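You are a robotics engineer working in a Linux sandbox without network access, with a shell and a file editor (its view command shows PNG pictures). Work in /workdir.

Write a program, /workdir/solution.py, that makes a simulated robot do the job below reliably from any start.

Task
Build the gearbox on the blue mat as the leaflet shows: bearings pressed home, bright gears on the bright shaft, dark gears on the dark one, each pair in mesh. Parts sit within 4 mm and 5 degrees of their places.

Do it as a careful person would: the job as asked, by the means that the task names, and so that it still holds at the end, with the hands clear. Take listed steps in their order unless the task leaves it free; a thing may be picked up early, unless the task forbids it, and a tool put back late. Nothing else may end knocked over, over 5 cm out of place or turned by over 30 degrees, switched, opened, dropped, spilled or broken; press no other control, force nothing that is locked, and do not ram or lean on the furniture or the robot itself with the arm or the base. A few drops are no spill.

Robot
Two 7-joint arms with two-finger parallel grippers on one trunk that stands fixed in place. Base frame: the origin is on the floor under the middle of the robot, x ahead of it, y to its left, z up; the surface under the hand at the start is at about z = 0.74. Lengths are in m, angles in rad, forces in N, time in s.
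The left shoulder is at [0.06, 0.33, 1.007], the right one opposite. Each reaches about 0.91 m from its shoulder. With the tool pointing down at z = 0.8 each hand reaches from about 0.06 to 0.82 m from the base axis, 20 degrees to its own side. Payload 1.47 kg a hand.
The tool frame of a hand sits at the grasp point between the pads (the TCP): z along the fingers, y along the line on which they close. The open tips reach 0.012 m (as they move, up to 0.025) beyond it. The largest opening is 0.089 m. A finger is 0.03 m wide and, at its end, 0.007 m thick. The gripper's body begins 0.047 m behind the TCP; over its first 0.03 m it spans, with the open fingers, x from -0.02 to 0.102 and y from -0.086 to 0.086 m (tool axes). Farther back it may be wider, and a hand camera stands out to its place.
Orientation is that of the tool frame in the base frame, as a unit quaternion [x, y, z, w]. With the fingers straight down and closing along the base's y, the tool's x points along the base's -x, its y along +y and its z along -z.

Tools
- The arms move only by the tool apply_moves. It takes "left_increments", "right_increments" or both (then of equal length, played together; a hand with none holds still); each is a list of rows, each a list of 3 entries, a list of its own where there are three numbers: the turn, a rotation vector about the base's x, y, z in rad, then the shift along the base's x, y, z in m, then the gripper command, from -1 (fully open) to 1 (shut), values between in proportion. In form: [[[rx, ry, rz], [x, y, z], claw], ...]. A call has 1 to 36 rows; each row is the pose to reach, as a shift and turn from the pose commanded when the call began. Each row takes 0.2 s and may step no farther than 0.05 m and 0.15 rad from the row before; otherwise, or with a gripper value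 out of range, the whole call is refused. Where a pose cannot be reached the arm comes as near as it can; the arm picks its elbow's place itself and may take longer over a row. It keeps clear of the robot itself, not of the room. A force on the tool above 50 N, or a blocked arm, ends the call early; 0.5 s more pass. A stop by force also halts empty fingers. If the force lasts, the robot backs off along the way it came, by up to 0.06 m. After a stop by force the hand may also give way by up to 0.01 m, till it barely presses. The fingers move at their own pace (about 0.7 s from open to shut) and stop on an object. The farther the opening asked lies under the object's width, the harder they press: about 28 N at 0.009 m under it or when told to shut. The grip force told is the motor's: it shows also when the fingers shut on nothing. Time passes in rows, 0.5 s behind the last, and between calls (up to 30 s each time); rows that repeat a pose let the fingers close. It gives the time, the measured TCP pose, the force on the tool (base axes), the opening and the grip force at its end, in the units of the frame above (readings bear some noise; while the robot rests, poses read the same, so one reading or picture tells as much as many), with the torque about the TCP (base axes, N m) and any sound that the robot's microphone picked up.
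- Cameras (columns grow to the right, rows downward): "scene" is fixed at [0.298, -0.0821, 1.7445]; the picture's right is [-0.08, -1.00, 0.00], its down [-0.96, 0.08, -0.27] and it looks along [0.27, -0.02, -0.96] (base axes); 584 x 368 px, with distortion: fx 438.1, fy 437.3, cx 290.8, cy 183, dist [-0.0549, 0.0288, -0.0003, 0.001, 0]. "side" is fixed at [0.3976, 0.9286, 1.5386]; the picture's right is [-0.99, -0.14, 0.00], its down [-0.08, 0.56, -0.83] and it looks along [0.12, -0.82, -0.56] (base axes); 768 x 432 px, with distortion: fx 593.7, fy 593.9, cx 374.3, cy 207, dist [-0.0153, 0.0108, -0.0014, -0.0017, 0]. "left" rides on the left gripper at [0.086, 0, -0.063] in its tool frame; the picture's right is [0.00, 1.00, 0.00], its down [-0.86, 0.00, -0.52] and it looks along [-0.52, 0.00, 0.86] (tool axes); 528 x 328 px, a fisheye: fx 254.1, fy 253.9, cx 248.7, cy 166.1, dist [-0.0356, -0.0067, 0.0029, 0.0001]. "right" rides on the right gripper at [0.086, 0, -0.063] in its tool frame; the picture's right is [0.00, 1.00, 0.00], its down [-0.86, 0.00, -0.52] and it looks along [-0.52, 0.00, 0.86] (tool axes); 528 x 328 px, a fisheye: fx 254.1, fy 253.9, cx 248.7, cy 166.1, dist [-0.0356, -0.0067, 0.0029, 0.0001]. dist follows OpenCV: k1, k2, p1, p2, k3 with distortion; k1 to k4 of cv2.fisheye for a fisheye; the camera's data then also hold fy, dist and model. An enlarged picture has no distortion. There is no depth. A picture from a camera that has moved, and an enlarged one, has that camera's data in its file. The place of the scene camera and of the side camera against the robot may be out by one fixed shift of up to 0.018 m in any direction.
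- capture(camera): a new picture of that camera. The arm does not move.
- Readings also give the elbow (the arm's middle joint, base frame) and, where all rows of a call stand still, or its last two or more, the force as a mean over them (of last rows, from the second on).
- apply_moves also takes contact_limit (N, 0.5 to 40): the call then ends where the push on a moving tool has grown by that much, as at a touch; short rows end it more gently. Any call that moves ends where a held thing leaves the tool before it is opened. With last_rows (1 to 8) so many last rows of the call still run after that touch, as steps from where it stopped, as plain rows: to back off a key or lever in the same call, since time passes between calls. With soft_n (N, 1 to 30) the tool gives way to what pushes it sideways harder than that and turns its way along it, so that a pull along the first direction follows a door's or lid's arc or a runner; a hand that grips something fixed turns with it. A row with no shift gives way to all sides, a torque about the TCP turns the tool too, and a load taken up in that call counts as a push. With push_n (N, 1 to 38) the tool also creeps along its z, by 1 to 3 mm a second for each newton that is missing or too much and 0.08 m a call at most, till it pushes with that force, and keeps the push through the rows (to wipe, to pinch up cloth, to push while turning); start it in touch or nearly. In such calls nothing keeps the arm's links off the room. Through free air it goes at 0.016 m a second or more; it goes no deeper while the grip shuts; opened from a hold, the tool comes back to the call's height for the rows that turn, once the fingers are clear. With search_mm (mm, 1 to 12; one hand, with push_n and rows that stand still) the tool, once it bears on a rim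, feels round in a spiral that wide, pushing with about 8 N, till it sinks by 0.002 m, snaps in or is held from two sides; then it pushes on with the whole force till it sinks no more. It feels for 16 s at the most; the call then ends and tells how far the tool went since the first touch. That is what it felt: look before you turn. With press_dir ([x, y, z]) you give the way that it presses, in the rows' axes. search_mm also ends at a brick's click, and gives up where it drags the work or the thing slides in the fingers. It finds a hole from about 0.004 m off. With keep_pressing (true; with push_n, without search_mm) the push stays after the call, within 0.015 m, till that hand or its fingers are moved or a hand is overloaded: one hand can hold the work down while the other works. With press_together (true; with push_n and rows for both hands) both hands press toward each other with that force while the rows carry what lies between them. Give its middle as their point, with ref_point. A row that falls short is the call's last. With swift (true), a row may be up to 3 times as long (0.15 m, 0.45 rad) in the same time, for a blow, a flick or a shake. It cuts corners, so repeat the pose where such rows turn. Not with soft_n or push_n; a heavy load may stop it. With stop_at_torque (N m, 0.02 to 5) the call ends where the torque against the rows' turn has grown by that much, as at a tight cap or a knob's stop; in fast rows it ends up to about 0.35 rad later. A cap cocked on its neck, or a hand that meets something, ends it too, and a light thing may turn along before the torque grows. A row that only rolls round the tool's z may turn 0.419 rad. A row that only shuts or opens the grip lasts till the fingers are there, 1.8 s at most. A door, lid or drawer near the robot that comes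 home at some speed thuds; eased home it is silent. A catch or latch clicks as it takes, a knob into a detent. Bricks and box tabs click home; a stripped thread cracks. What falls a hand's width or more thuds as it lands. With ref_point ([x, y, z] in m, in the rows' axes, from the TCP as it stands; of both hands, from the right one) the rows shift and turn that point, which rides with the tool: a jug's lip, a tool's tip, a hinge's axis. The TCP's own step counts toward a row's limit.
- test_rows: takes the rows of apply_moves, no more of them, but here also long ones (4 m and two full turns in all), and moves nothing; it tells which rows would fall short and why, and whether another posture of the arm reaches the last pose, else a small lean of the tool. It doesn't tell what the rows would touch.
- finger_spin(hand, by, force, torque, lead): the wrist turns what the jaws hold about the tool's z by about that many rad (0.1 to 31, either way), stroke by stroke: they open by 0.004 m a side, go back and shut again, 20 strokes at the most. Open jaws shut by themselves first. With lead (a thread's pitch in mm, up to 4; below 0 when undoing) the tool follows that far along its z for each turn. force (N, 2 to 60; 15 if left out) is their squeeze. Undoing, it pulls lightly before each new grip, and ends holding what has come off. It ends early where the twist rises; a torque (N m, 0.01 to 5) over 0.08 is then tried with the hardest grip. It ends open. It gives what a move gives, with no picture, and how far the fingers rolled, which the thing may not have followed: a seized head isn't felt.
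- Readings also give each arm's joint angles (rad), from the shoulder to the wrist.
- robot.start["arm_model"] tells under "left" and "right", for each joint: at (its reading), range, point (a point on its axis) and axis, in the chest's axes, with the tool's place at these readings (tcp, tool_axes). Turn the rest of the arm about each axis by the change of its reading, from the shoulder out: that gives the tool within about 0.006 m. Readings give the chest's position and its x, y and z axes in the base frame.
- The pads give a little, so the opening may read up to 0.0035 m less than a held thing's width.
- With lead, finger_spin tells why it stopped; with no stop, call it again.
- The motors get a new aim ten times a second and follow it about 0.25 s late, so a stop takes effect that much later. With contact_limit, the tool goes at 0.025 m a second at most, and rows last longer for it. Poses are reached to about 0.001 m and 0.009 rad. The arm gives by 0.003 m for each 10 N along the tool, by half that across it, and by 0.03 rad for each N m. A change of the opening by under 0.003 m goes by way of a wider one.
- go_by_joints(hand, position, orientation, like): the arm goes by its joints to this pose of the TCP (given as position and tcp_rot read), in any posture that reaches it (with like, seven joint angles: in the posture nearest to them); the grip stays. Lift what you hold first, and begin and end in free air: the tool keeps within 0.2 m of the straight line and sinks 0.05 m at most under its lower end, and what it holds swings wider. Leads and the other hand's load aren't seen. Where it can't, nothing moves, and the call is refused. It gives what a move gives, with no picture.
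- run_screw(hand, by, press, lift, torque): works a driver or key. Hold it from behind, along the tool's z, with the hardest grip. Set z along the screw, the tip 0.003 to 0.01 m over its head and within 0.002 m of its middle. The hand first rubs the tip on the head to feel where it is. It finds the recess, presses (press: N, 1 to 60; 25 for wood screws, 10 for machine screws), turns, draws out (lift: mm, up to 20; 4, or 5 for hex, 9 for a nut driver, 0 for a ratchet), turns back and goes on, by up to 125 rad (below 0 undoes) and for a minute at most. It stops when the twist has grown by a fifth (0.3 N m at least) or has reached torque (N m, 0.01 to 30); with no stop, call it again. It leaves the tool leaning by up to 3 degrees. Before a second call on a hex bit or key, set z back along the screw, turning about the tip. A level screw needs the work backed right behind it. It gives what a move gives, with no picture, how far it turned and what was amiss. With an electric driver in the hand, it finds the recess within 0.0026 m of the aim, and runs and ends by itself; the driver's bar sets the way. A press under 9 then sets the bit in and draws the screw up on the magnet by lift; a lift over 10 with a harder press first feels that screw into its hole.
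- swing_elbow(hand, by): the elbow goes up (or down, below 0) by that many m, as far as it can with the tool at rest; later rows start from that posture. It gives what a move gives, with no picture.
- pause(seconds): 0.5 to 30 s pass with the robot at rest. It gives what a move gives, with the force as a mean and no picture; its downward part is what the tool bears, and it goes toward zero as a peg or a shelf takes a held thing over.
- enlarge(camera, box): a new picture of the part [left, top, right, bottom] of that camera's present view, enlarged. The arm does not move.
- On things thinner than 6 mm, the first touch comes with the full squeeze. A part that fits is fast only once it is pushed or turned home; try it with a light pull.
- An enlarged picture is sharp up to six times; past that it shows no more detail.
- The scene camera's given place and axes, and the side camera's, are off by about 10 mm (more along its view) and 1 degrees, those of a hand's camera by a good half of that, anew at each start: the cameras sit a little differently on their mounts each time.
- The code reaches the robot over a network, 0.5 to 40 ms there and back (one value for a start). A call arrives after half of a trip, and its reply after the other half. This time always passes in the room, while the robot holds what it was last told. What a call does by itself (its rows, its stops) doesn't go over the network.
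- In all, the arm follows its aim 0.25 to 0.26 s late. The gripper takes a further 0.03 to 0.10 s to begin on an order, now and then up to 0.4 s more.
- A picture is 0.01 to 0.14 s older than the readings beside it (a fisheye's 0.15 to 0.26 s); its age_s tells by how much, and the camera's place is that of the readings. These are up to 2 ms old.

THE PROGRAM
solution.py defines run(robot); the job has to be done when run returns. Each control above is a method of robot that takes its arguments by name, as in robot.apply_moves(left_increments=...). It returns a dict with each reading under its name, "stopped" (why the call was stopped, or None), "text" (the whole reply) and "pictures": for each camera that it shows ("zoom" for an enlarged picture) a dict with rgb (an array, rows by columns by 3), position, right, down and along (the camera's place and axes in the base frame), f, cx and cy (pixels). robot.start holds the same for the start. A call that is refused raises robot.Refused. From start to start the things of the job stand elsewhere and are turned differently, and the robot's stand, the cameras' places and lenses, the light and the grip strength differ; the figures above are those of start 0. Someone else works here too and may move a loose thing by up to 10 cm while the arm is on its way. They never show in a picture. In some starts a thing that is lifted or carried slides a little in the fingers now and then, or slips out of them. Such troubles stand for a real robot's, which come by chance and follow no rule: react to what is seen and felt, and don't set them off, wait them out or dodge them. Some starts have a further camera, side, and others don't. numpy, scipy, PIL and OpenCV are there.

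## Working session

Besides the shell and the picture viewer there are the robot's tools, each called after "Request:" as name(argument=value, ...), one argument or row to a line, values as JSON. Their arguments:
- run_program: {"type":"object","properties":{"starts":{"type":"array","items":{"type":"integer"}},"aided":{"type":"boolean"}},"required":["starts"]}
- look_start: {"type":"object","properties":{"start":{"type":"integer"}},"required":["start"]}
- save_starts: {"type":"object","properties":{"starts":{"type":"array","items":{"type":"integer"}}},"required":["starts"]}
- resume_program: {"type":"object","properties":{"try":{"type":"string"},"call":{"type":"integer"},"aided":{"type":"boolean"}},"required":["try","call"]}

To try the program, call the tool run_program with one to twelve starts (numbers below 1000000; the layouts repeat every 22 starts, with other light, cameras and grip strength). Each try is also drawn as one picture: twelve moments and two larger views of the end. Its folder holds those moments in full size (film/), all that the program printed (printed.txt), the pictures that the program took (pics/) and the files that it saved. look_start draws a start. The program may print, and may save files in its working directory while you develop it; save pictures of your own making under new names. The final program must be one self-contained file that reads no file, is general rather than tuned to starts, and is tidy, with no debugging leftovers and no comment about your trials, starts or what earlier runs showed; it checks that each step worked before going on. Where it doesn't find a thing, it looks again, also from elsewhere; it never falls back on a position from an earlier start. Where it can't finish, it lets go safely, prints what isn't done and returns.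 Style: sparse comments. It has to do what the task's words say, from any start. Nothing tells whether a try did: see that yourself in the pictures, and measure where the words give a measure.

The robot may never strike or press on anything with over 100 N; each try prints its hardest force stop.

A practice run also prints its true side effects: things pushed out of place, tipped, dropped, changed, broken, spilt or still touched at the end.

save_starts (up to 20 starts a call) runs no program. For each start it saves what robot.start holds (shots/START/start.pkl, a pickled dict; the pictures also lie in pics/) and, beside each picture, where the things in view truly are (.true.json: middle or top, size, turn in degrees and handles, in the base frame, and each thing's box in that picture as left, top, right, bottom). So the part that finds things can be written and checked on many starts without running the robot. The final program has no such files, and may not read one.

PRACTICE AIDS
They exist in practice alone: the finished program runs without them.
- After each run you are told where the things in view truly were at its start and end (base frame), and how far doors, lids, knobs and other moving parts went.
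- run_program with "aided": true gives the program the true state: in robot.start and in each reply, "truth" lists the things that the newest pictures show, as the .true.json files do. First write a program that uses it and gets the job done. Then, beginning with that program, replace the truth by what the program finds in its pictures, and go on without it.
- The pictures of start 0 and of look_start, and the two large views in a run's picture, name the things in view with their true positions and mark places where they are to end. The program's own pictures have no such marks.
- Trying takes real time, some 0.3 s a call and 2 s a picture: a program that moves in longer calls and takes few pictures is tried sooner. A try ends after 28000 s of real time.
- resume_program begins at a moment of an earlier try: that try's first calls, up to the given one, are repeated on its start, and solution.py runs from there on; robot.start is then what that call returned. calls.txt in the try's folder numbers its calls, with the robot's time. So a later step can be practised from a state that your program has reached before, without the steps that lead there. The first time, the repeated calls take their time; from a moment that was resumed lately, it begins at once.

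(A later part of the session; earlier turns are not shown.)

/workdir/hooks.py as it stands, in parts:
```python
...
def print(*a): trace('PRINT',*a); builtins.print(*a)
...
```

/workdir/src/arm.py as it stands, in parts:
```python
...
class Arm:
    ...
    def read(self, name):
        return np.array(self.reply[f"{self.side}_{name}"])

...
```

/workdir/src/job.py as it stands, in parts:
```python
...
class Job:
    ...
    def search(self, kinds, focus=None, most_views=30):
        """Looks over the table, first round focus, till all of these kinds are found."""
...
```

View /workdir/start0/pics/000_side.png

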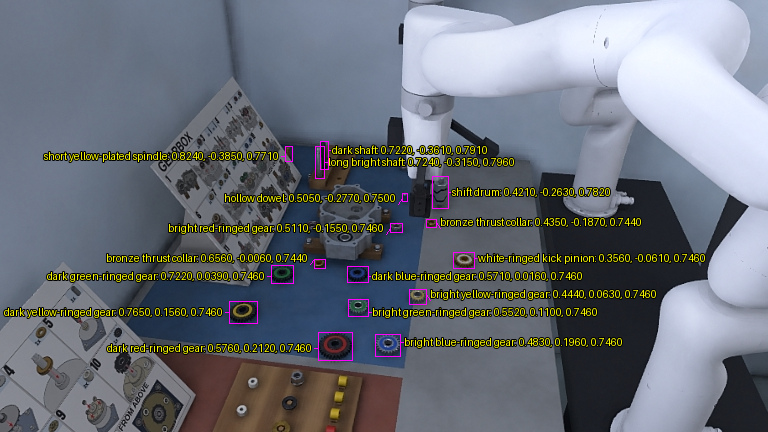

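```bash
cd /workdir && ls runs/018_start5 runs/018_start5/film | head -40; cut -c1-220 runs/018_start5/log.txt | grep -v loose | head -120
```

```text
runs/018_start5:
calls.txt
film
film.png
log.txt
pics
pics.pkl
printed.txt
solution.py

runs/018_start5/film:
00_0s.png
01_29s.png
02_56s.png
03_100s.png
04_134s.png
05_166s.png
06_207s.png
07_261s.png
08_330s.png
09_464s.png
10_574s.png
11_692s.png
29s #14 p6 calibrated right [603.99 -80.89 739.98   1.81] [ 7 11 11 11] [  3.18  -3.6  -16.13  12.31  -2.81  -0.18]
34s #16 p7 bench 0.50 1.31 [106.44  -5.88   0.     0.2 ] [175.36  -1.61   0.    -0.26] [ 700.6  -309.82  739.98   33.71]
34s #16 p7 search 0 0.69 ['dark shaft', 'bright red gear', 'dark red gear', 'kick pinion', 'dark yellow gear', 'bright green gear', 'dark green gear', 'dark blue gear', 'shift drum', 'dowel'] 3
42s #18 p8 search 1 0.50 ['dark shaft', 'bright red gear', 'dark green gear', 'shift drum', 'dowel'] 3
62s #26 p11 calibrated left [602.93 -79.55 740.04  -7.87] [11 11 11] [-3.15  5.1   3.52  1.04 -4.69 -9.27]
66s #28 p12 search 2 0.39 ['dark shaft', 'shift drum', 'dowel'] 3
73s #31 p13 search 3 0.37 ['dark shaft', 'shift drum', 'dowel'] 2
76s #33 p14 search 4 0.25 ['dark shaft', 'shift drum', 'dowel'] 4
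81s #35 p15 search 5 0.24 ['dark shaft', 'shift drum'] 2
85s #37 p16 search 6 0.24 ['dark shaft'] 1
88s #39 p17 STEP bearing 0
91s #41 p18 plan bearing@[739.4 -61.8 740. ] s0.86x5 right c1.2 [c0.3 yaw4.45 p-0.12 o38 d0.0] [c0.8 yaw5.10 p-0.12 o32 d4.5] to [604. -81. 772.] 1
101s #44 p19 hover bearing@[739.  -62.3 740. ] s0.72x1 [-0.36 -0.54  0.  ]
105s #46 p19 gripped 27.90 28.00 [ 3.42  0.04 29.59] [-0.1  0.7  0.3]
105s #47 p20   truth long bright shaft [-165.23   25.24  -72.39] tilt 0
109s #51 p21   truth bright yellow-ringed gear [  47.82 -137.2    55.98] tilt 0
109s #51 p21 load bearing@[603.4 -82.3 791.7] s0.48x1 [ 0.36  0.04 -0.82] [1.99 0.   0.28]
109s #52 p22   truth bright yellow-ringed gear [  47.8  -137.21   56.07] tilt 0
109s #52 p22 case offset [0.21 0.16 0.87] [ 0.18  0.26 -0.86] 96 0.98
112s #53 p22 lowered False -0.00 [-0.09  0.09  0.39]
114s #56 p23 seated bearing@[604.  -80.9 773.1] s0.71x1 1.08
121s #60 p23   > apply_moves  ['heard: snap']
121s #60 p23 pressed -8.00 ['heard: snap']
122s #61 p23 STEP bearing 0
126s #63 p24 plan bearing@[ 614.5 -390.3  740. ] s0.88x5 right c0.9 [c0.5 yaw0.52 p-0.00 o38 d0.0] [c0.4 yaw0.92 p-0.00 o32 d3.0] to [ 604. -121.  772.] 1
136s #66 p25 hover bearing@[ 614.8 -390.   740. ] s0.76x1 [0.25 0.31 0.  ]
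140s #68 p25 gripped 27.90 28.00 [ 0.06  0.02 29.61] [ 0.5 -0.2 -0.6]
140s #69 p26   truth hollow dowel [97.96 17.94 -5.12] tilt 0
144s #73 p27   truth bright blue-ringed gear [118.02  41.43  49.3 ] tilt 0
144s #73 p27 load bearing@[ 606.2 -119.7  788.8] s0.39x1 [-2.42  0.02  1.49] [1.15 0.   0.01]
144s #74 p28   truth bright blue-ringed gear [118.09  41.38  49.29] tilt 0
144s #74 p28 case offset [0.15 0.52 0.41] [-0.5   0.2  -0.41] 119 0.97
147s #75 p28 lowered False 0.00 [-0.09 -0.94  0.  ]
149s #78 p29 seated bearing@[ 604.1 -120.6  773.9] s0.57x1 1.91
154s #81 p29   > apply_moves  ['heard: snap']
154s #81 p29 pressed -8.00 ['heard: snap', 'heard: snap']
155s #82 p29 STEP bright shaft 0
157s #84 p30 plan bshaft@[ 718.5 -237.4  745. ] s0.68x4 right c0.0 [c0.0 yaw1.83 p-0.00 o23 d0.0] [c0.0 yaw1.83 p-0.00 o18 d0.0] to [604. -81. 762.] 1
162s #87 p31 hover bshaft@[ 718.7 -237.2  745. ] s0.77x1 [0.26 0.27 0.  ]
166s #89 p31 gripped 12.80 13.00 [ -0.01  -0.27 103.09] [ 0.1  0.3 -0.2]
166s #90 p32   truth long bright shaft [-0.31  0.29 -0.23] tilt 0
171s #94 p33   truth long bright shaft [-0.35  0.05 -0.03] tilt 0
171s #94 p33 load bshaft@[604.3 -82.6 794.5] s0.71x1 [ 1.3   0.01 -0.48] [-0.2  0.   0. ]
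171s #95 p34   truth long bright shaft [-0.44  0.01 -0.02] tilt 0
171s #95 p34 case offset [0.02 0.02 0.04] [-0.01 -0.02 -0.04] 120 0.97
174s #96 p34 lowered False 0.00 [-1.42 -0.9  -0.2 ]
176s #99 p35 seated bshaft@[604.  -80.9 761.5] s0.32x1 -0.46
176s #99 p35 STEP dark shaft 0
179s #101 p36 plan dshaft@[ 719.9 -283.5  745. ] s0.59x4 right c0.0 [c0.0 yaw1.83 p-0.00 o23 d0.0] [c0.0 yaw1.83 p-0.00 o18 d0.0] to [ 604. -121.  762.] 1
183s #104 p37 hover dshaft@[ 720.1 -282.3  745. ] s0.43x1 [0.17 1.24 0.  ]
187s #106 p37 gripped 12.80 13.00 [-0.33 -0.11 93.09] [0.2 0.1 1.3]
187s #107 p38   truth dark shaft [-0.78 -0.34  0.23] tilt 0
192s #111 p39   truth dark shaft [-0.85 -0.2  -0.33] tilt 0
192s #111 p39 load dshaft@[ 604.  -121.5  794.9] s0.60x1 [ 0.63  0.1  -0.27] [-0.06 -0.   -0.  ]
192s #112 p40   truth dark shaft [-0.85 -0.21 -0.33] tilt 0
192s #112 p40 case offset [ 0.16  0.18 -0.13] [-0.13 -0.2   0.13] 137 0.95
195s #113 p40 lowered False 0.00 [-0.29  1.47 -2.4 ]
198s #116 p41 seated dshaft@[ 604.1 -120.6  761.6] s0.56x1 -0.42
198s #116 p41 STEP spindle 0
200s #118 p42 plan spindle@[ 583.7 -261.4  740. ] s0.69x5 right c0.0 [c0.0 yaw1.44 p-0.00 o23 d0.0] [c0.0 yaw1.44 p-0.00 o18 d0.0] to [ 632. -160.  762.] 1
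203s #121 p43 hover spindle@[ 583.8 -261.3  740. ] s0.73x1 [0.16 0.04 0.  ]
207s #123 p43 gripped 12.70 13.00 [-0.09 -0.21 63.09] [ 0.2 -0.1  0. ]
207s #124 p44   truth short yellow-plated spindle [-1.45  0.02 -0.64] tilt 0
212s #128 p45   truth short yellow-plated spindle [-1.43  0.72 -0.78] tilt 0
212s #128 p45 load spindle@[ 631.5 -160.3  791. ] s0.68x1 [-0.23  0.07 -0.78] [ 0.11 -0.    0.  ]
212s #129 p46   truth short yellow-plated spindle [-1.44  0.7  -0.78] tilt 0
212s #129 p46 case offset [-0.06  0.28  0.28] [-0.27  0.1  -0.28] 74 0.99
215s #130 p46 lowered False 0.00 [ 0.25 -1.14  0.5 ]
218s #133 p47 seated spindle@[ 631.5 -159.7  763. ] s0.74x1 0.98
218s #133 p47 STEP bright red gear 0
227s #137 p48 plan bred@[822.5 182.1 740. ] s0.66x2 left c3.9 [c0.8 yaw2.88 p-0.25 o37 d0.0] [c0.0 yaw2.36 p-0.25 o31 d0.0] to [409. -21. 740.] 1
231s #140 p49 hover bred@[821.5 182.4 740. ] s0.80x1 [-1.04  0.31  0.  ]
235s #142 p49 gripped 26.40 26.60 [-5.04 -0.14 28.99] [ 0.  -0.3  3. ]
235s #143 p50   truth bright red-ringed gear [ 2.52 -0.18 -0.89] tilt 0
241s #147 p51   truth bright red-ringed gear [ 2.24 -0.82 -0.68] tilt 0
241s #147 p51 load bred@[409.3 -22.6 788.6] s0.30x1 [ 2.81  0.07 -3.27] [-1.25  0.   -0.31]
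244s #148 p51 lowered False 0.00 [ 0.32 -0.28 -0.12]
247s #150 p51 STEP bright red gear 1
252s #153 p52 plan bred@[410.9 -22.3 740. ] s0.58x3 right c1.0 [c0.0 yaw3.40 p-0.00 o37 d0.0] [c0.9 yaw3.93 p-0.00 o31 d7.5] to [604. -81. 785.] 1
262s #156 p53 hover bred@[409.5 -21.5 740. ] s0.75x1 [-1.41  0.84  0.  ]
266s #158 p53 gripped 26.50 26.60 [-0.02 -0.06 27.62] [0.  0.3 0.3]
266s #159 p54   truth bright red-ringed gear [ 0.38 -0.25  0.05] tilt 1
270s #163 p55   truth bright red-ringed gear [ 1.42 -0.67  0.28] tilt 1
270s #163 p55 load bred@[606.2 -80.  878.2] s0.48x1 [ 3.7   0.19 -2.94] [-1.05  0.    0.01]
270s #164 p56   truth bright red-ringed gear [ 1.42 -0.67  0.28] tilt 1
270s #164 p56 case offset [-0.02 -0.17  0.01] [-0.13  0.11 -0.01] 168 0.97
275s #165 p56 lowered False 0.00 [-0.28 -0.57 -0.3 ]
278s #168 p57 seated bred@[604.  -80.9 785.5] s0.51x1 0.47
278s #168 p57 STEP dark red gear 0
280s #170 p58 plan dred@[619.4 174.5 740. ] s0.91x2 right c1.2 [c0.9 yaw4.06 p-0.12 o69 d0.0] [c0.3 yaw5.63 p-0.12 o64 d0.0] to [ 604. -121.  785.] 1
284s #173 p59 hover dred@[618.3 175.4 740. ] s0.77x1 [-1.12  0.89  0.  ]
288s #175 p59 gripped 58.70 59.00 [ 7.51 -0.06 25.33] [ 0.2  0.5 -0.2]
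288s #176 p60   truth dark red-ringed gear [ 1.42 -0.32 -0.52] tilt 1
294s #181 p61   truth dark red-ringed gear [ 1.66  1.09 -0.62] tilt 0
294s #181 p61 load dred@[ 604.4 -121.8  866.3] s0.33x1 [ 0.15 -0.07 -0.06] [0.36 0.   0.04]
294s #182 p62   truth dark red-ringed gear [ 1.65  1.09 -0.62] tilt 0
294s #182 p62 case offset [0.25 0.11 0.26] [-0.1   0.24 -0.27] 120 0.98
299s #183 p62 lowered False 0.00 [0.19 0.96 0.33]
302s #186 p63 seated dred@[ 604.1 -120.6  785.5] s0.51x1 0.56
302s #186 p63 STEP kick pinion 0
305s #188 p64 plan kickpinion@[627.6  64.1 740. ] s0.85x3 right c0.9 [c0.0 yaw4.84 p-0.00 o53 d0.0] [c0.9 yaw4.97 p-0.00 o47 d7.5] to [ 632. -160.  785.] 1
316s #192 p65 hover kickpinion@[627.6  64.4 740. ] s0.65x1 [0.05 0.25 0.  ]
321s #194 p65 gripped 42.80 42.80 [ 0.04  0.   26.32] [ 0.3  0.  -0.6]
321s #195 p66   truth dark blue-ringed gear [  8.93 -80.03  -1.49] tilt 0
327s #199 p67   truth short yellow-plated spindle [ 3.38  0.76 49.47] tilt 0
327s #199 p67 load kickpinion@[ 632.9 -164.2  836.3] s0.64x1 [-2.83  0.02  0.15] [ 0.76 -0.    0.  ]
327s #200 p68   truth short yellow-plated spindle [ 3.38  0.75 49.57] tilt 0
327s #200 p68 case offset [0.08 0.41 0.43] [ 0.38  0.18 -0.43] 103 0.98
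330s #201 p68 lowered False 0.00 [0.21 0.37 1.4 ]
333s #204 p69 seated kickpinion@[ 631.5 -159.7  784.5] s0.53x1 -0.45
333s #204 p69 STEP bright yellow gear 0
335s #206 p70 plan byellow@[456.2 -86.1 740. ] s0.77x4 right c0.1 [c0.0 yaw6.15 p-0.00 o44 d0.0] [c0.1 yaw5.50 p-0.00 o38 d0.0] to [604. -81. 797.] 1
339s #209 p71 hover byellow@[456.5 -86.3 740. ] s0.79x1 [ 0.31 -0.2   0.  ]
343s #211 p71 gripped 33.30 33.80 [ 0.05  0.14 27.22] [-0.2  0.3 -0.2]
343s #212 p72   truth bright yellow-ringed gear [ 0.94  0.44 -0.2 ] tilt 1
347s #216 p73   truth bright yellow-ringed gear [ 1.22  0.86 -0.85] tilt 1
347s #216 p73 load byellow@[603.8 -82.  877.3] s0.54x1 [ 0.62 -0.01 -1.18] [-0.29  0.    0.  ]
347s #217 p74   truth bright yellow-ringed gear [ 1.23  0.86 -0.74] tilt 1
347s #217 p74 case offset [-0.05  0.07  0.42] [ 0.09  0.01 -0.42] 171 0.93
352s #218 p74 lowered True 0.00 [ 0.14 -0.56 -1.  ]
```

```bash
cd /workdir && for s in 0 2 3 15; do echo "=== $s"; grep -E "PRINT|  >|searched|twisted|refused|blocked|lowered True|END" runs/018_start$s/log.txt | grep -v "heard: snap" | cut -c1-200 | head -24; done; grep -h " load " runs/018_start*/log.txt | awk '{print}' | cut -c1-120 | sed 's/.* load //' | sed 's/@\[[^]]*\]//' | sort | awk '{printf "%s | ", $0} NR%2==0{print ""}' | head -50
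```

```text
=== 0
197s #92 p32   > apply_moves stopped in row 7 (right hand): the held thing left the tool; the commanded pose is now the measured one []
197s #92 p32 PRINT bright shaft: the lift was stopped: stopped in row 7 (right hand): the held thing left the tool; the commanded pose is now the measured one
348s #151 p58 PRINT bright shaft: there is no room to take hold of it
350s #153 p59 PRINT bright shaft: there is no room to take hold of it
353s #155 p60 PRINT bright shaft: there is no room to take hold of it
356s #157 p61 PRINT bright shaft: there is no room to take hold of it
359s #159 p62 PRINT bright shaft: there is no room to take hold of it
361s #161 p63 PRINT bright shaft: there is no room to take hold of it
364s #163 p64 PRINT bright shaft: there is no room to take hold of it
364s #163 p64 PRINT Stopped: the bright shaft could not be fitted. Not fitted: bright shaft, dark shaft, spindle, bright red gear, dark red gear, kick pinion, bright yellow gear, dark yellow gear, bri
364s #163 p64 END real 494.12 cpu 127.29
=== 2
138s #54 p22 lowered True 1.67 [-0.76  0.01 -0.3 ]
214s #113 p40 lowered True 18.86 [ 0.17  1.29 -0.8 ]
226s #114 p40   > apply_moves stopped in row 2 (right hand): it sank and bears again, or is held from two sides; the commanded pose is now t []
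226s #114 p40 searched [  0.55  -3.82 -21.2 ]
267s #143 p50   > apply_moves stopped in row 7 (right hand): the held thing left the tool; the commanded pose is now the measured one []
267s #143 p50 PRINT bright red gear: the lift was stopped: stopped in row 7 (right hand): the held thing left the tool; the commanded pose is now the measured one
358s #202 p71 lowered True 1.56 [ 0.22 -0.21 -0.34]
381s #214 p74   > apply_moves stopped in row 7 (right hand): the held thing left the tool; the commanded pose is now the measured one []
381s #214 p74 PRINT kick pinion: the lift was stopped: stopped in row 7 (right hand): the held thing left the tool; the commanded pose is now the measured one
479s #276 p97 lowered True 1.02 [-0.21  0.39 -0.15]
505s #292 p102 lowered True 1.64 [0.32 0.74 0.8 ]
528s #309 p107 lowered True 1.79 [-0.35  0.35 -0.4 ]
549s #326 p113 lowered True 2.92 [-0.82  0.42 -0.9 ]
551s #327 p113 twisted [-2.4 -1.6  4.1]
664s #413 p143 lowered True 15.47 [-0.45  0.5   2.  ]
674s #414 p143   > apply_moves stopped in row 2 (right hand): it sank and bears again, or is held from two sides; the commanded pose is now t []
674s #414 p143 searched [ -0.17   0.63 -15.23]
718s #449 p155 lowered True 8.85 [-0.47 -0.56 -0.34]
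735s #450 p155 searched [-0.89  0.82 -2.76]
744s #455 p156 PRINT The gearbox is built.
744s #455 p156 END real 875.86 cpu 125.09
=== 3
159s #57 p24 lowered True 2.33 [0.41 0.06 0.  ]
251s #116 p42 lowered True 17.51 [-0.17  0.49  0.93]
268s #125 p45 PRINT spindle: it has been moved
350s #158 p60 PRINT spindle: it was not found
459s #196 p77 PRINT spindle: it was not found
580s #241 p97 PRINT spindle: it was not found
647s #270 p110 PRINT spindle: there is no room to take hold of it
650s #272 p111 PRINT spindle: there is no room to take hold of it
652s #274 p112 PRINT spindle: there is no room to take hold of it
655s #276 p113 PRINT spindle: there is no room to take hold of it
655s #276 p113 PRINT Stopped: the spindle could not be fitted. Not fitted: spindle, bright red gear, dark red gear, kick pinion, bright yellow gear, dark yellow gear, bright green gear, dark green gea
655s #276 p113 END real 824.68 cpu 229.17
=== 15
197s #105 p36 refused 3 [ 0.1   1.   -0.    0.74  0.04  1.29  2.83] [ 0.38  0.45 -0.04  1.45 -0.01  1.12 -2.92] it found no way there; nothing moved
197s #105 p36 refused 2 [ 0.1   1.   -0.    0.74  0.04  1.29  2.83] [ 0.24  0.72 -0.02  1.1   0.02  1.21 -0.04] it found no way there; nothing moved
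286s #164 p56 lowered True 4.59 [-0.38 -0.17  1.6 ]
288s #165 p56 twisted [ 1.5 -0.8  3.5]
340s #200 p68 lowered True 1.52 [-1.56 -0.01 -1.  ]
355s #212 p72 refused 3 [ 0.81  1.14 -0.    0.75 -0.05  1.14 -2.71] [ 0.51  0.81  0.04  1.    0.02  1.25 -0.36] it found no way there; nothing moved
368s #219 p74 lowered True 2.28 [ 1.42  0.32 -0.37]
395s #236 p79 lowered True 1.68 [-1.06 -0.43  0.7 ]
414s #249 p82   > go_by_joints stopped (right hand): the held thing left the tool; the commanded pose is now the measured one []
414s #249 p82 PRINT bright green gear: the right arm was stopped on its way: stopped (right hand): the held thing left the tool; the commanded pose is now the measured one
484s #297 p100 lowered True 65.98 [ 0.5  -0.54 -0.14]
501s #298 p100 searched [-1.28 -2.66 -2.9 ]
505s #299 p100 lowered True 23.59 [ 0.82  0.64 -1.01]
508s #300 p100 lowered True 23.69 [ 0.53 -0.57  0.37]
510s #301 p100   > apply_moves stopped in row 8 (right hand): the force on the tool changed by as much as was asked; the commanded pose now l ['heard: pop']
510s #301 p100 lowered True 23.48 [-0.75  0.04 -1.41]
512s #302 p100 lowered True 23.59 [ 0.44  0.53 -0.75]
512s #302 p100 PRINT dark green gear: it would not go in
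520s #306 p101 lowered True 0.71 [0.52 0.7  0.67]
557s #336 p110 PRINT bright blue gear: the fingers did not close on it
572s #346 p114   > apply_moves stopped in row 6 (right hand): the held thing left the tool; the commanded pose is now the measured one []
572s #346 p114 PRINT bright blue gear: the lift was stopped: stopped in row 6 (right hand): the held thing left the tool; the commanded pose is now the measured one
573s #347 p114   > go_by_joints stopped (right hand): the held thing left the tool; the commanded pose is now the measured one []
573s #347 p114 PRINT bright blue gear: the right arm was stopped on its way: stopped (right hand): the held thing left the tool; the commanded pose is now the measured one
bblue s0.64x1 [ 1.13  0.   -1.75] [ 0.05 -0.   -0.  ] | bblue s0.68x1 [ 0.61 -0.05 -0.9 ] [-0.16  0.   -0.02] | 
bblue s0.71x1 [ 1.62 -0.03 -0.74] [-0.02 -0.   -0.  ] | bearing s0.39x1 [-2.42  0.02  1.49] [1.15 0.   0.01] | 
bearing s0.42x1 [ 2.31  0.14 -2.16] [0.02 0.   0.  ] | bearing s0.42x1 [-0.9  -0.2  -0.13] [ 2.   -0.    0.03] | 
bearing s0.43x1 [-0.24 -0.03  0.07] [ 0.63 -0.   -0.16] | bearing s0.45x1 [-0.41 -0.2  -0.01] [1.74 0.   0.02] | 
bearing s0.45x1 [-0.91 -0.2  -0.37] [ 1.46 -0.    0.02] | bearing s0.46x1 [-0.15  0.18 -2.52] [-0.11  0.    0.  ] | 
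bearing s0.48x1 [ 0.36  0.04 -0.82] [1.99 0.   0.28] | bearing s0.50x1 [-0.94 -0.18  0.14] [ 1.21 -0.    0.02] | 
bearing s0.59x1 [-0.74 -0.21  0.78] [1.88 0.   0.02] | bgreen s0.50x1 [ 2.11  0.13 -2.73] [-0. -0.  0.] | 
bgreen s0.57x1 [ 3.79  0.22 -3.07] [0.31 0.   0.  ] | bgreen s0.63x1 [ 3.48 -0.22 -0.97] [-0.07  0.   -0.  ] | 
bgreen s0.64x1 [ 3.13 -0.02 -2.31] [ 0.23 -0.    0.  ] | bgreen s0.65x1 [ 3.21  0.06 -3.76] [0.24 0.   0.  ] | 
bgreen s0.67x1 [ 3.38 -0.09 -1.91] [ 0.17 -0.   -0.  ] | bred s0.30x1 [ 2.81  0.07 -3.27] [-1.25  0.   -0.31] | 
bred s0.48x1 [ 3.7   0.19 -2.94] [-1.05  0.    0.01] | bred s0.56x1 [ 2.8  -0.22 -0.72] [-0.71 -0.    0.  ] | 
bred s0.61x1 [ 3.11 -0.07 -2.28] [-0.31 -0.    0.  ] | bshaft s0.59x1 [-1.22 -0.23  0.32] [ 0.4   0.   -0.05] | 
bshaft s0.65x1 [ 0.16 -0.2  -1.25] [-0.2   0.    0.02] | bshaft s0.65x1 [ 2.2  -0.29 -1.4 ] [ 0.19 -0.    0.  ] | 
bshaft s0.71x1 [ 1.3   0.01 -0.48] [-0.2  0.   0. ] | byellow s0.54x1 [ 0.62 -0.01 -1.18] [-0.29  0.    0.  ] | 
byellow s0.57x1 [ 1.56 -0.15  0.09] [-0.79 -0.    0.01] | byellow s0.64x1 [ 0.46 -0.32  0.35] [ 0.11  0.   -0.  ] | 
collar s0.00x1 [ 0.75  0.04 -1.44] [ 0.73  0.   -0.31] | collar s0.54x1 [ 0.48 -0.03 -0.79] [0.51 0.   0.  ] | 
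collar s0.57x1 [-0.31  0.02  0.25] [0.54 0.   0.  ] | collar s0.58x1 [ 2.22  0.11 -0.74] [ 0.05  0.   -0.  ] | 
collar s0.61x1 [ 0.91 -0.12 -1.67] [-0.02  0.   -0.  ] | collar s0.62x1 [ 3.   -0.14 -3.06] [-0.47 -0.    0.  ] | 
collar s0.63x1 [ 2.03  0.12 -2.43] [-0.32  0.    0.  ] | dblue s0.45x1 [-0.07  0.01  0.3 ] [ 0.45 -0.    0.  ] | 
dblue s0.49x1 [-0.59 -0.04  1.66] [0.04 0.   0.  ] | dblue s0.50x1 [-0.84 -0.15  0.8 ] [0.16 0.   0.  ] | 
dblue s0.56x1 [-1.43  0.12  0.61] [ 0.4 -0.   0. ] | dgreen s0.00x1 [ 5.03 -0.27 -1.13] [0.88 0.   0.11] | 
dgreen s0.21x1 [4.71 0.05 4.12] [-1.2   0.   -0.13] | dgreen s0.48x1 [-0.74 -0.22  3.17] [ 0.15 -0.   -0.  ] | 
dgreen s0.51x1 [ 0.25 -0.04 -0.5 ] [-0.09  0.   -0.  ] | dgreen s0.53x1 [-1.43  0.29 -0.36] [-0.08  0.   -0.  ] | 
dgreen s0.56x1 [0.57 0.07 0.83] [ 0.12  0.   -0.  ] | dowel s0.24x1 [ 6.18  0.01 -7.1 ] [-1.97  0.    0.28] | 
dowel s0.40x1 [-0.23 -0.31  0.84] [ 0.79 -0.   -0.09] | dowel s0.42x1 [-0.15 -0.1  -2.06] [0.26 0.   0.  ] | 
dowel s0.43x1 [-4.91 -0.1   3.55] [ 1.6   0.   -0.17] | dowel s0.44x1 [ 0.51 -0.06 -0.4 ] [ 0.52 -0.    0.  ] | 
dowel s0.47x1 [ 0.77 -0.04  1.21] [-0.16  0.    0.  ] | dred s0.33x1 [ 0.15 -0.07 -0.06] [0.36 0.   0.04] | 
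dred s0.53x1 [ 0.75  0.07 -0.81] [ 0.01 -0.    0.  ] | dred s0.53x1 [-0.61 -0.15  2.73] [ 0.21 -0.   -0.  ] | 
dshaft s0.60x1 [ 0.63  0.1  -0.27] [-0.06 -0.   -0.  ] | dshaft s0.60x1 [-1.13 -0.08 -0.84] [-0.01  0.    0.  ] | 
dshaft s0.61x1 [ 0.91 -0.12 -0.44] [-0.23 -0.    0.03] | dshaft s0.63x1 [-0.12  0.   -0.54] [-0.41  0.    0.05] | 
dyellow s0.52x1 [0.27 0.22 0.25] [-0.  0.  0.] | dyellow s0.73x1 [-1.09 -0.14  1.32] [ 0.31  0.   -0.08] | 
dyellow s0.74x1 [-1.64  0.09  2.18] [-0.15  0.    0.02] | kickpinion s0.48x1 [-1.83 -0.22  3.3 ] [0.9  0.   0.01] | 
kickpinion s0.55x1 [-2.11 -0.1   2.56] [-0.09  0.   -0.04] | kickpinion s0.64x1 [-2.83  0.02  0.15] [ 0.76 -0.    0.  ] | 
kickpinion s0.66x1 [-2.16  0.12  1.71] [0.38 0.   0.  ] | shiftdrum s0.00x1 [2.2  0.07 2.61] [-0.06  0.    0.04] | 
shiftdrum s0.06x1 [-0.72 -0.21 -2.59] [-0.73  0.    0.  ] | shiftdrum s0.49x1 [-0.37  0.09 -1.91] [1.16 0.   0.01] | 
shiftdrum s0.54x1 [ 2.36 -0.1  -2.3 ] [0.3 0.  0. ] | shiftdrum s0.61x1 [-1.44 -0.18  0.16] [ 0.86 -0.    0.01] | 
spindle s0.48x1 [ 0.16  0.07 -0.62] [-0.17  0.    0.04] | spindle s0.65x1 [-0.79 -0.06 -0.08] [0.15 0.   0.  ] | 
spindle s0.68x1 [-0.23  0.07 -0.78] [ 0.11 -0.    0.  ] | 
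```

```bash
cd /workdir && cat > tmp/sl.py <<'E'
import sys,re,glob
for f in sorted(glob.glob('/workdir/runs/01[78]_*/log.txt')):
    L=open(f).read().splitlines(); g=None
    for i,l in enumerate(L):
        if ' gripped ' in l and 'truth' in L[i+1]: g=L[i+1]
        if ' load ' in l and g and 'truth' in L[i-1]:
            a,b=[re.search(r'truth (.*) \[(.*)\] tilt (\d+)',x).groups() for x in (g,L[i-1])]
            u,v=[[float(t) for t in x[1].split()] for x in (a,b)]
            d=[round(y-x,1) for x,y in zip(u,v)]
            if a[0]==b[0] and max(map(abs,u))<8 and (max(abs(d[0]),abs(d[2]))>1.2 or int(b[2])>1): print(f.split('/')[-2],l.split()[2],a[0],u,'->',d,'tilt',a[2],b[2])
E
python tmp/sl.py; grep -n -B8 -A12 "lowered True 65.98" runs/018_start15/log.txt | grep -v loose | cut -c1-170
```

```text
018_start15 p93 bright green-ringed gear [0.79, -1.03, 1.43] -> [-0.6, 0.7, 0.3] tilt 180 180
018_start15 p99 dark green-ringed gear [0.31, 0.69, -0.78] -> [-0.9, 0.1, 0.2] tilt 1 86
018_start15 p101 dark green-ringed gear [0.31, 0.69, -0.78] -> [4.9, 0.1, -42.4] tilt 1 90
018_start15 p106 dark green-ringed gear [0.42, 0.45, -0.68] -> [0.2, -0.2, 0.4] tilt 179 179
018_start15 p163 shift drum [3.89, -0.01, -1.2] -> [1.3, 1.0, -3.4] tilt 0 26
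018_start2 p59 bright red-ringed gear [0.01, -0.45, 0.37] -> [0.5, 0.5, 0.2] tilt 179 179
018_start2 p112 dark green-ringed gear [-0.15, 0.56, -0.29] -> [0.4, -0.5, 2.9] tilt 1 0
197-469s #284 p96 plan dgreen@[688.9  54.6 739.7] s0.79x5 right c0.4 [c0.3 yaw4.32 p-0.12 o56 d0.0] [c0.0 yaw4.45 p-0.12 o51 d0.0] to [ 654. -119.  809.] 1
198-472s #287 p97 hover dgreen@[689.5  53.8 739.7] s0.80x1 [ 0.61 -0.85  0.  ]
199-476s #289 p97 gripped 46.40 46.40 [-4.31 -0.07 25.86] [-0.6 -0.3  0.7]
200-476s #290 p98   truth dark green-ringed gear [ 0.31  0.69 -0.78] tilt 1
201-483s #295 p99   truth dark green-ringed gear [-0.62  0.76 -0.62] tilt 86
202-483s #295 p99 load dgreen@[ 655.9 -112.2  866.9] s0.21x1 [4.71 0.05 4.12] [-1.2   0.   -0.13]
203-483s #296 p100   truth dark green-ringed gear [-0.62  0.75 -0.62] tilt 86
204-483s #296 p100 case offset [0.11 0.21 0.42] [ 0.28  0.05 -0.39] 120 0.94
205:484s #297 p100 lowered True 65.98 [ 0.5  -0.54 -0.14]
206-501s #298 p100 searched [-1.28 -2.66 -2.9 ]
207-505s #299 p100 lowered True 23.59 [ 0.82  0.64 -1.01]
208-508s #300 p100 lowered True 23.69 [ 0.53 -0.57  0.37]
209-510s #301 p100   > apply_moves stopped in row 8 (right hand): the force on the tool changed by as much as was asked; the commanded pose now l ['heard: pop']
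210-510s #301 p100 lowered True 23.48 [-0.75  0.04 -1.41]
211-512s #302 p100 lowered True 23.59 [ 0.44  0.53 -0.75]
212-512s #302 p100 PRINT dark green gear: it would not go in
213-514s #303 p100   > apply_moves  ['heard: snap']
214-516s #305 p101   truth dark green-ringed gear [  5.19   0.75 -43.19] tilt 90
215-516s #305 p101 load dgreen@[512.3 -15.2 787.2] s0.00x1 [ 5.03 -0.27 -1.13] [0.88 0.   0.11]
216-520s #306 p101 lowered True 0.71 [0.52 0.7  0.67]
217-523s #308 p101 STEP dark green gear 1
```

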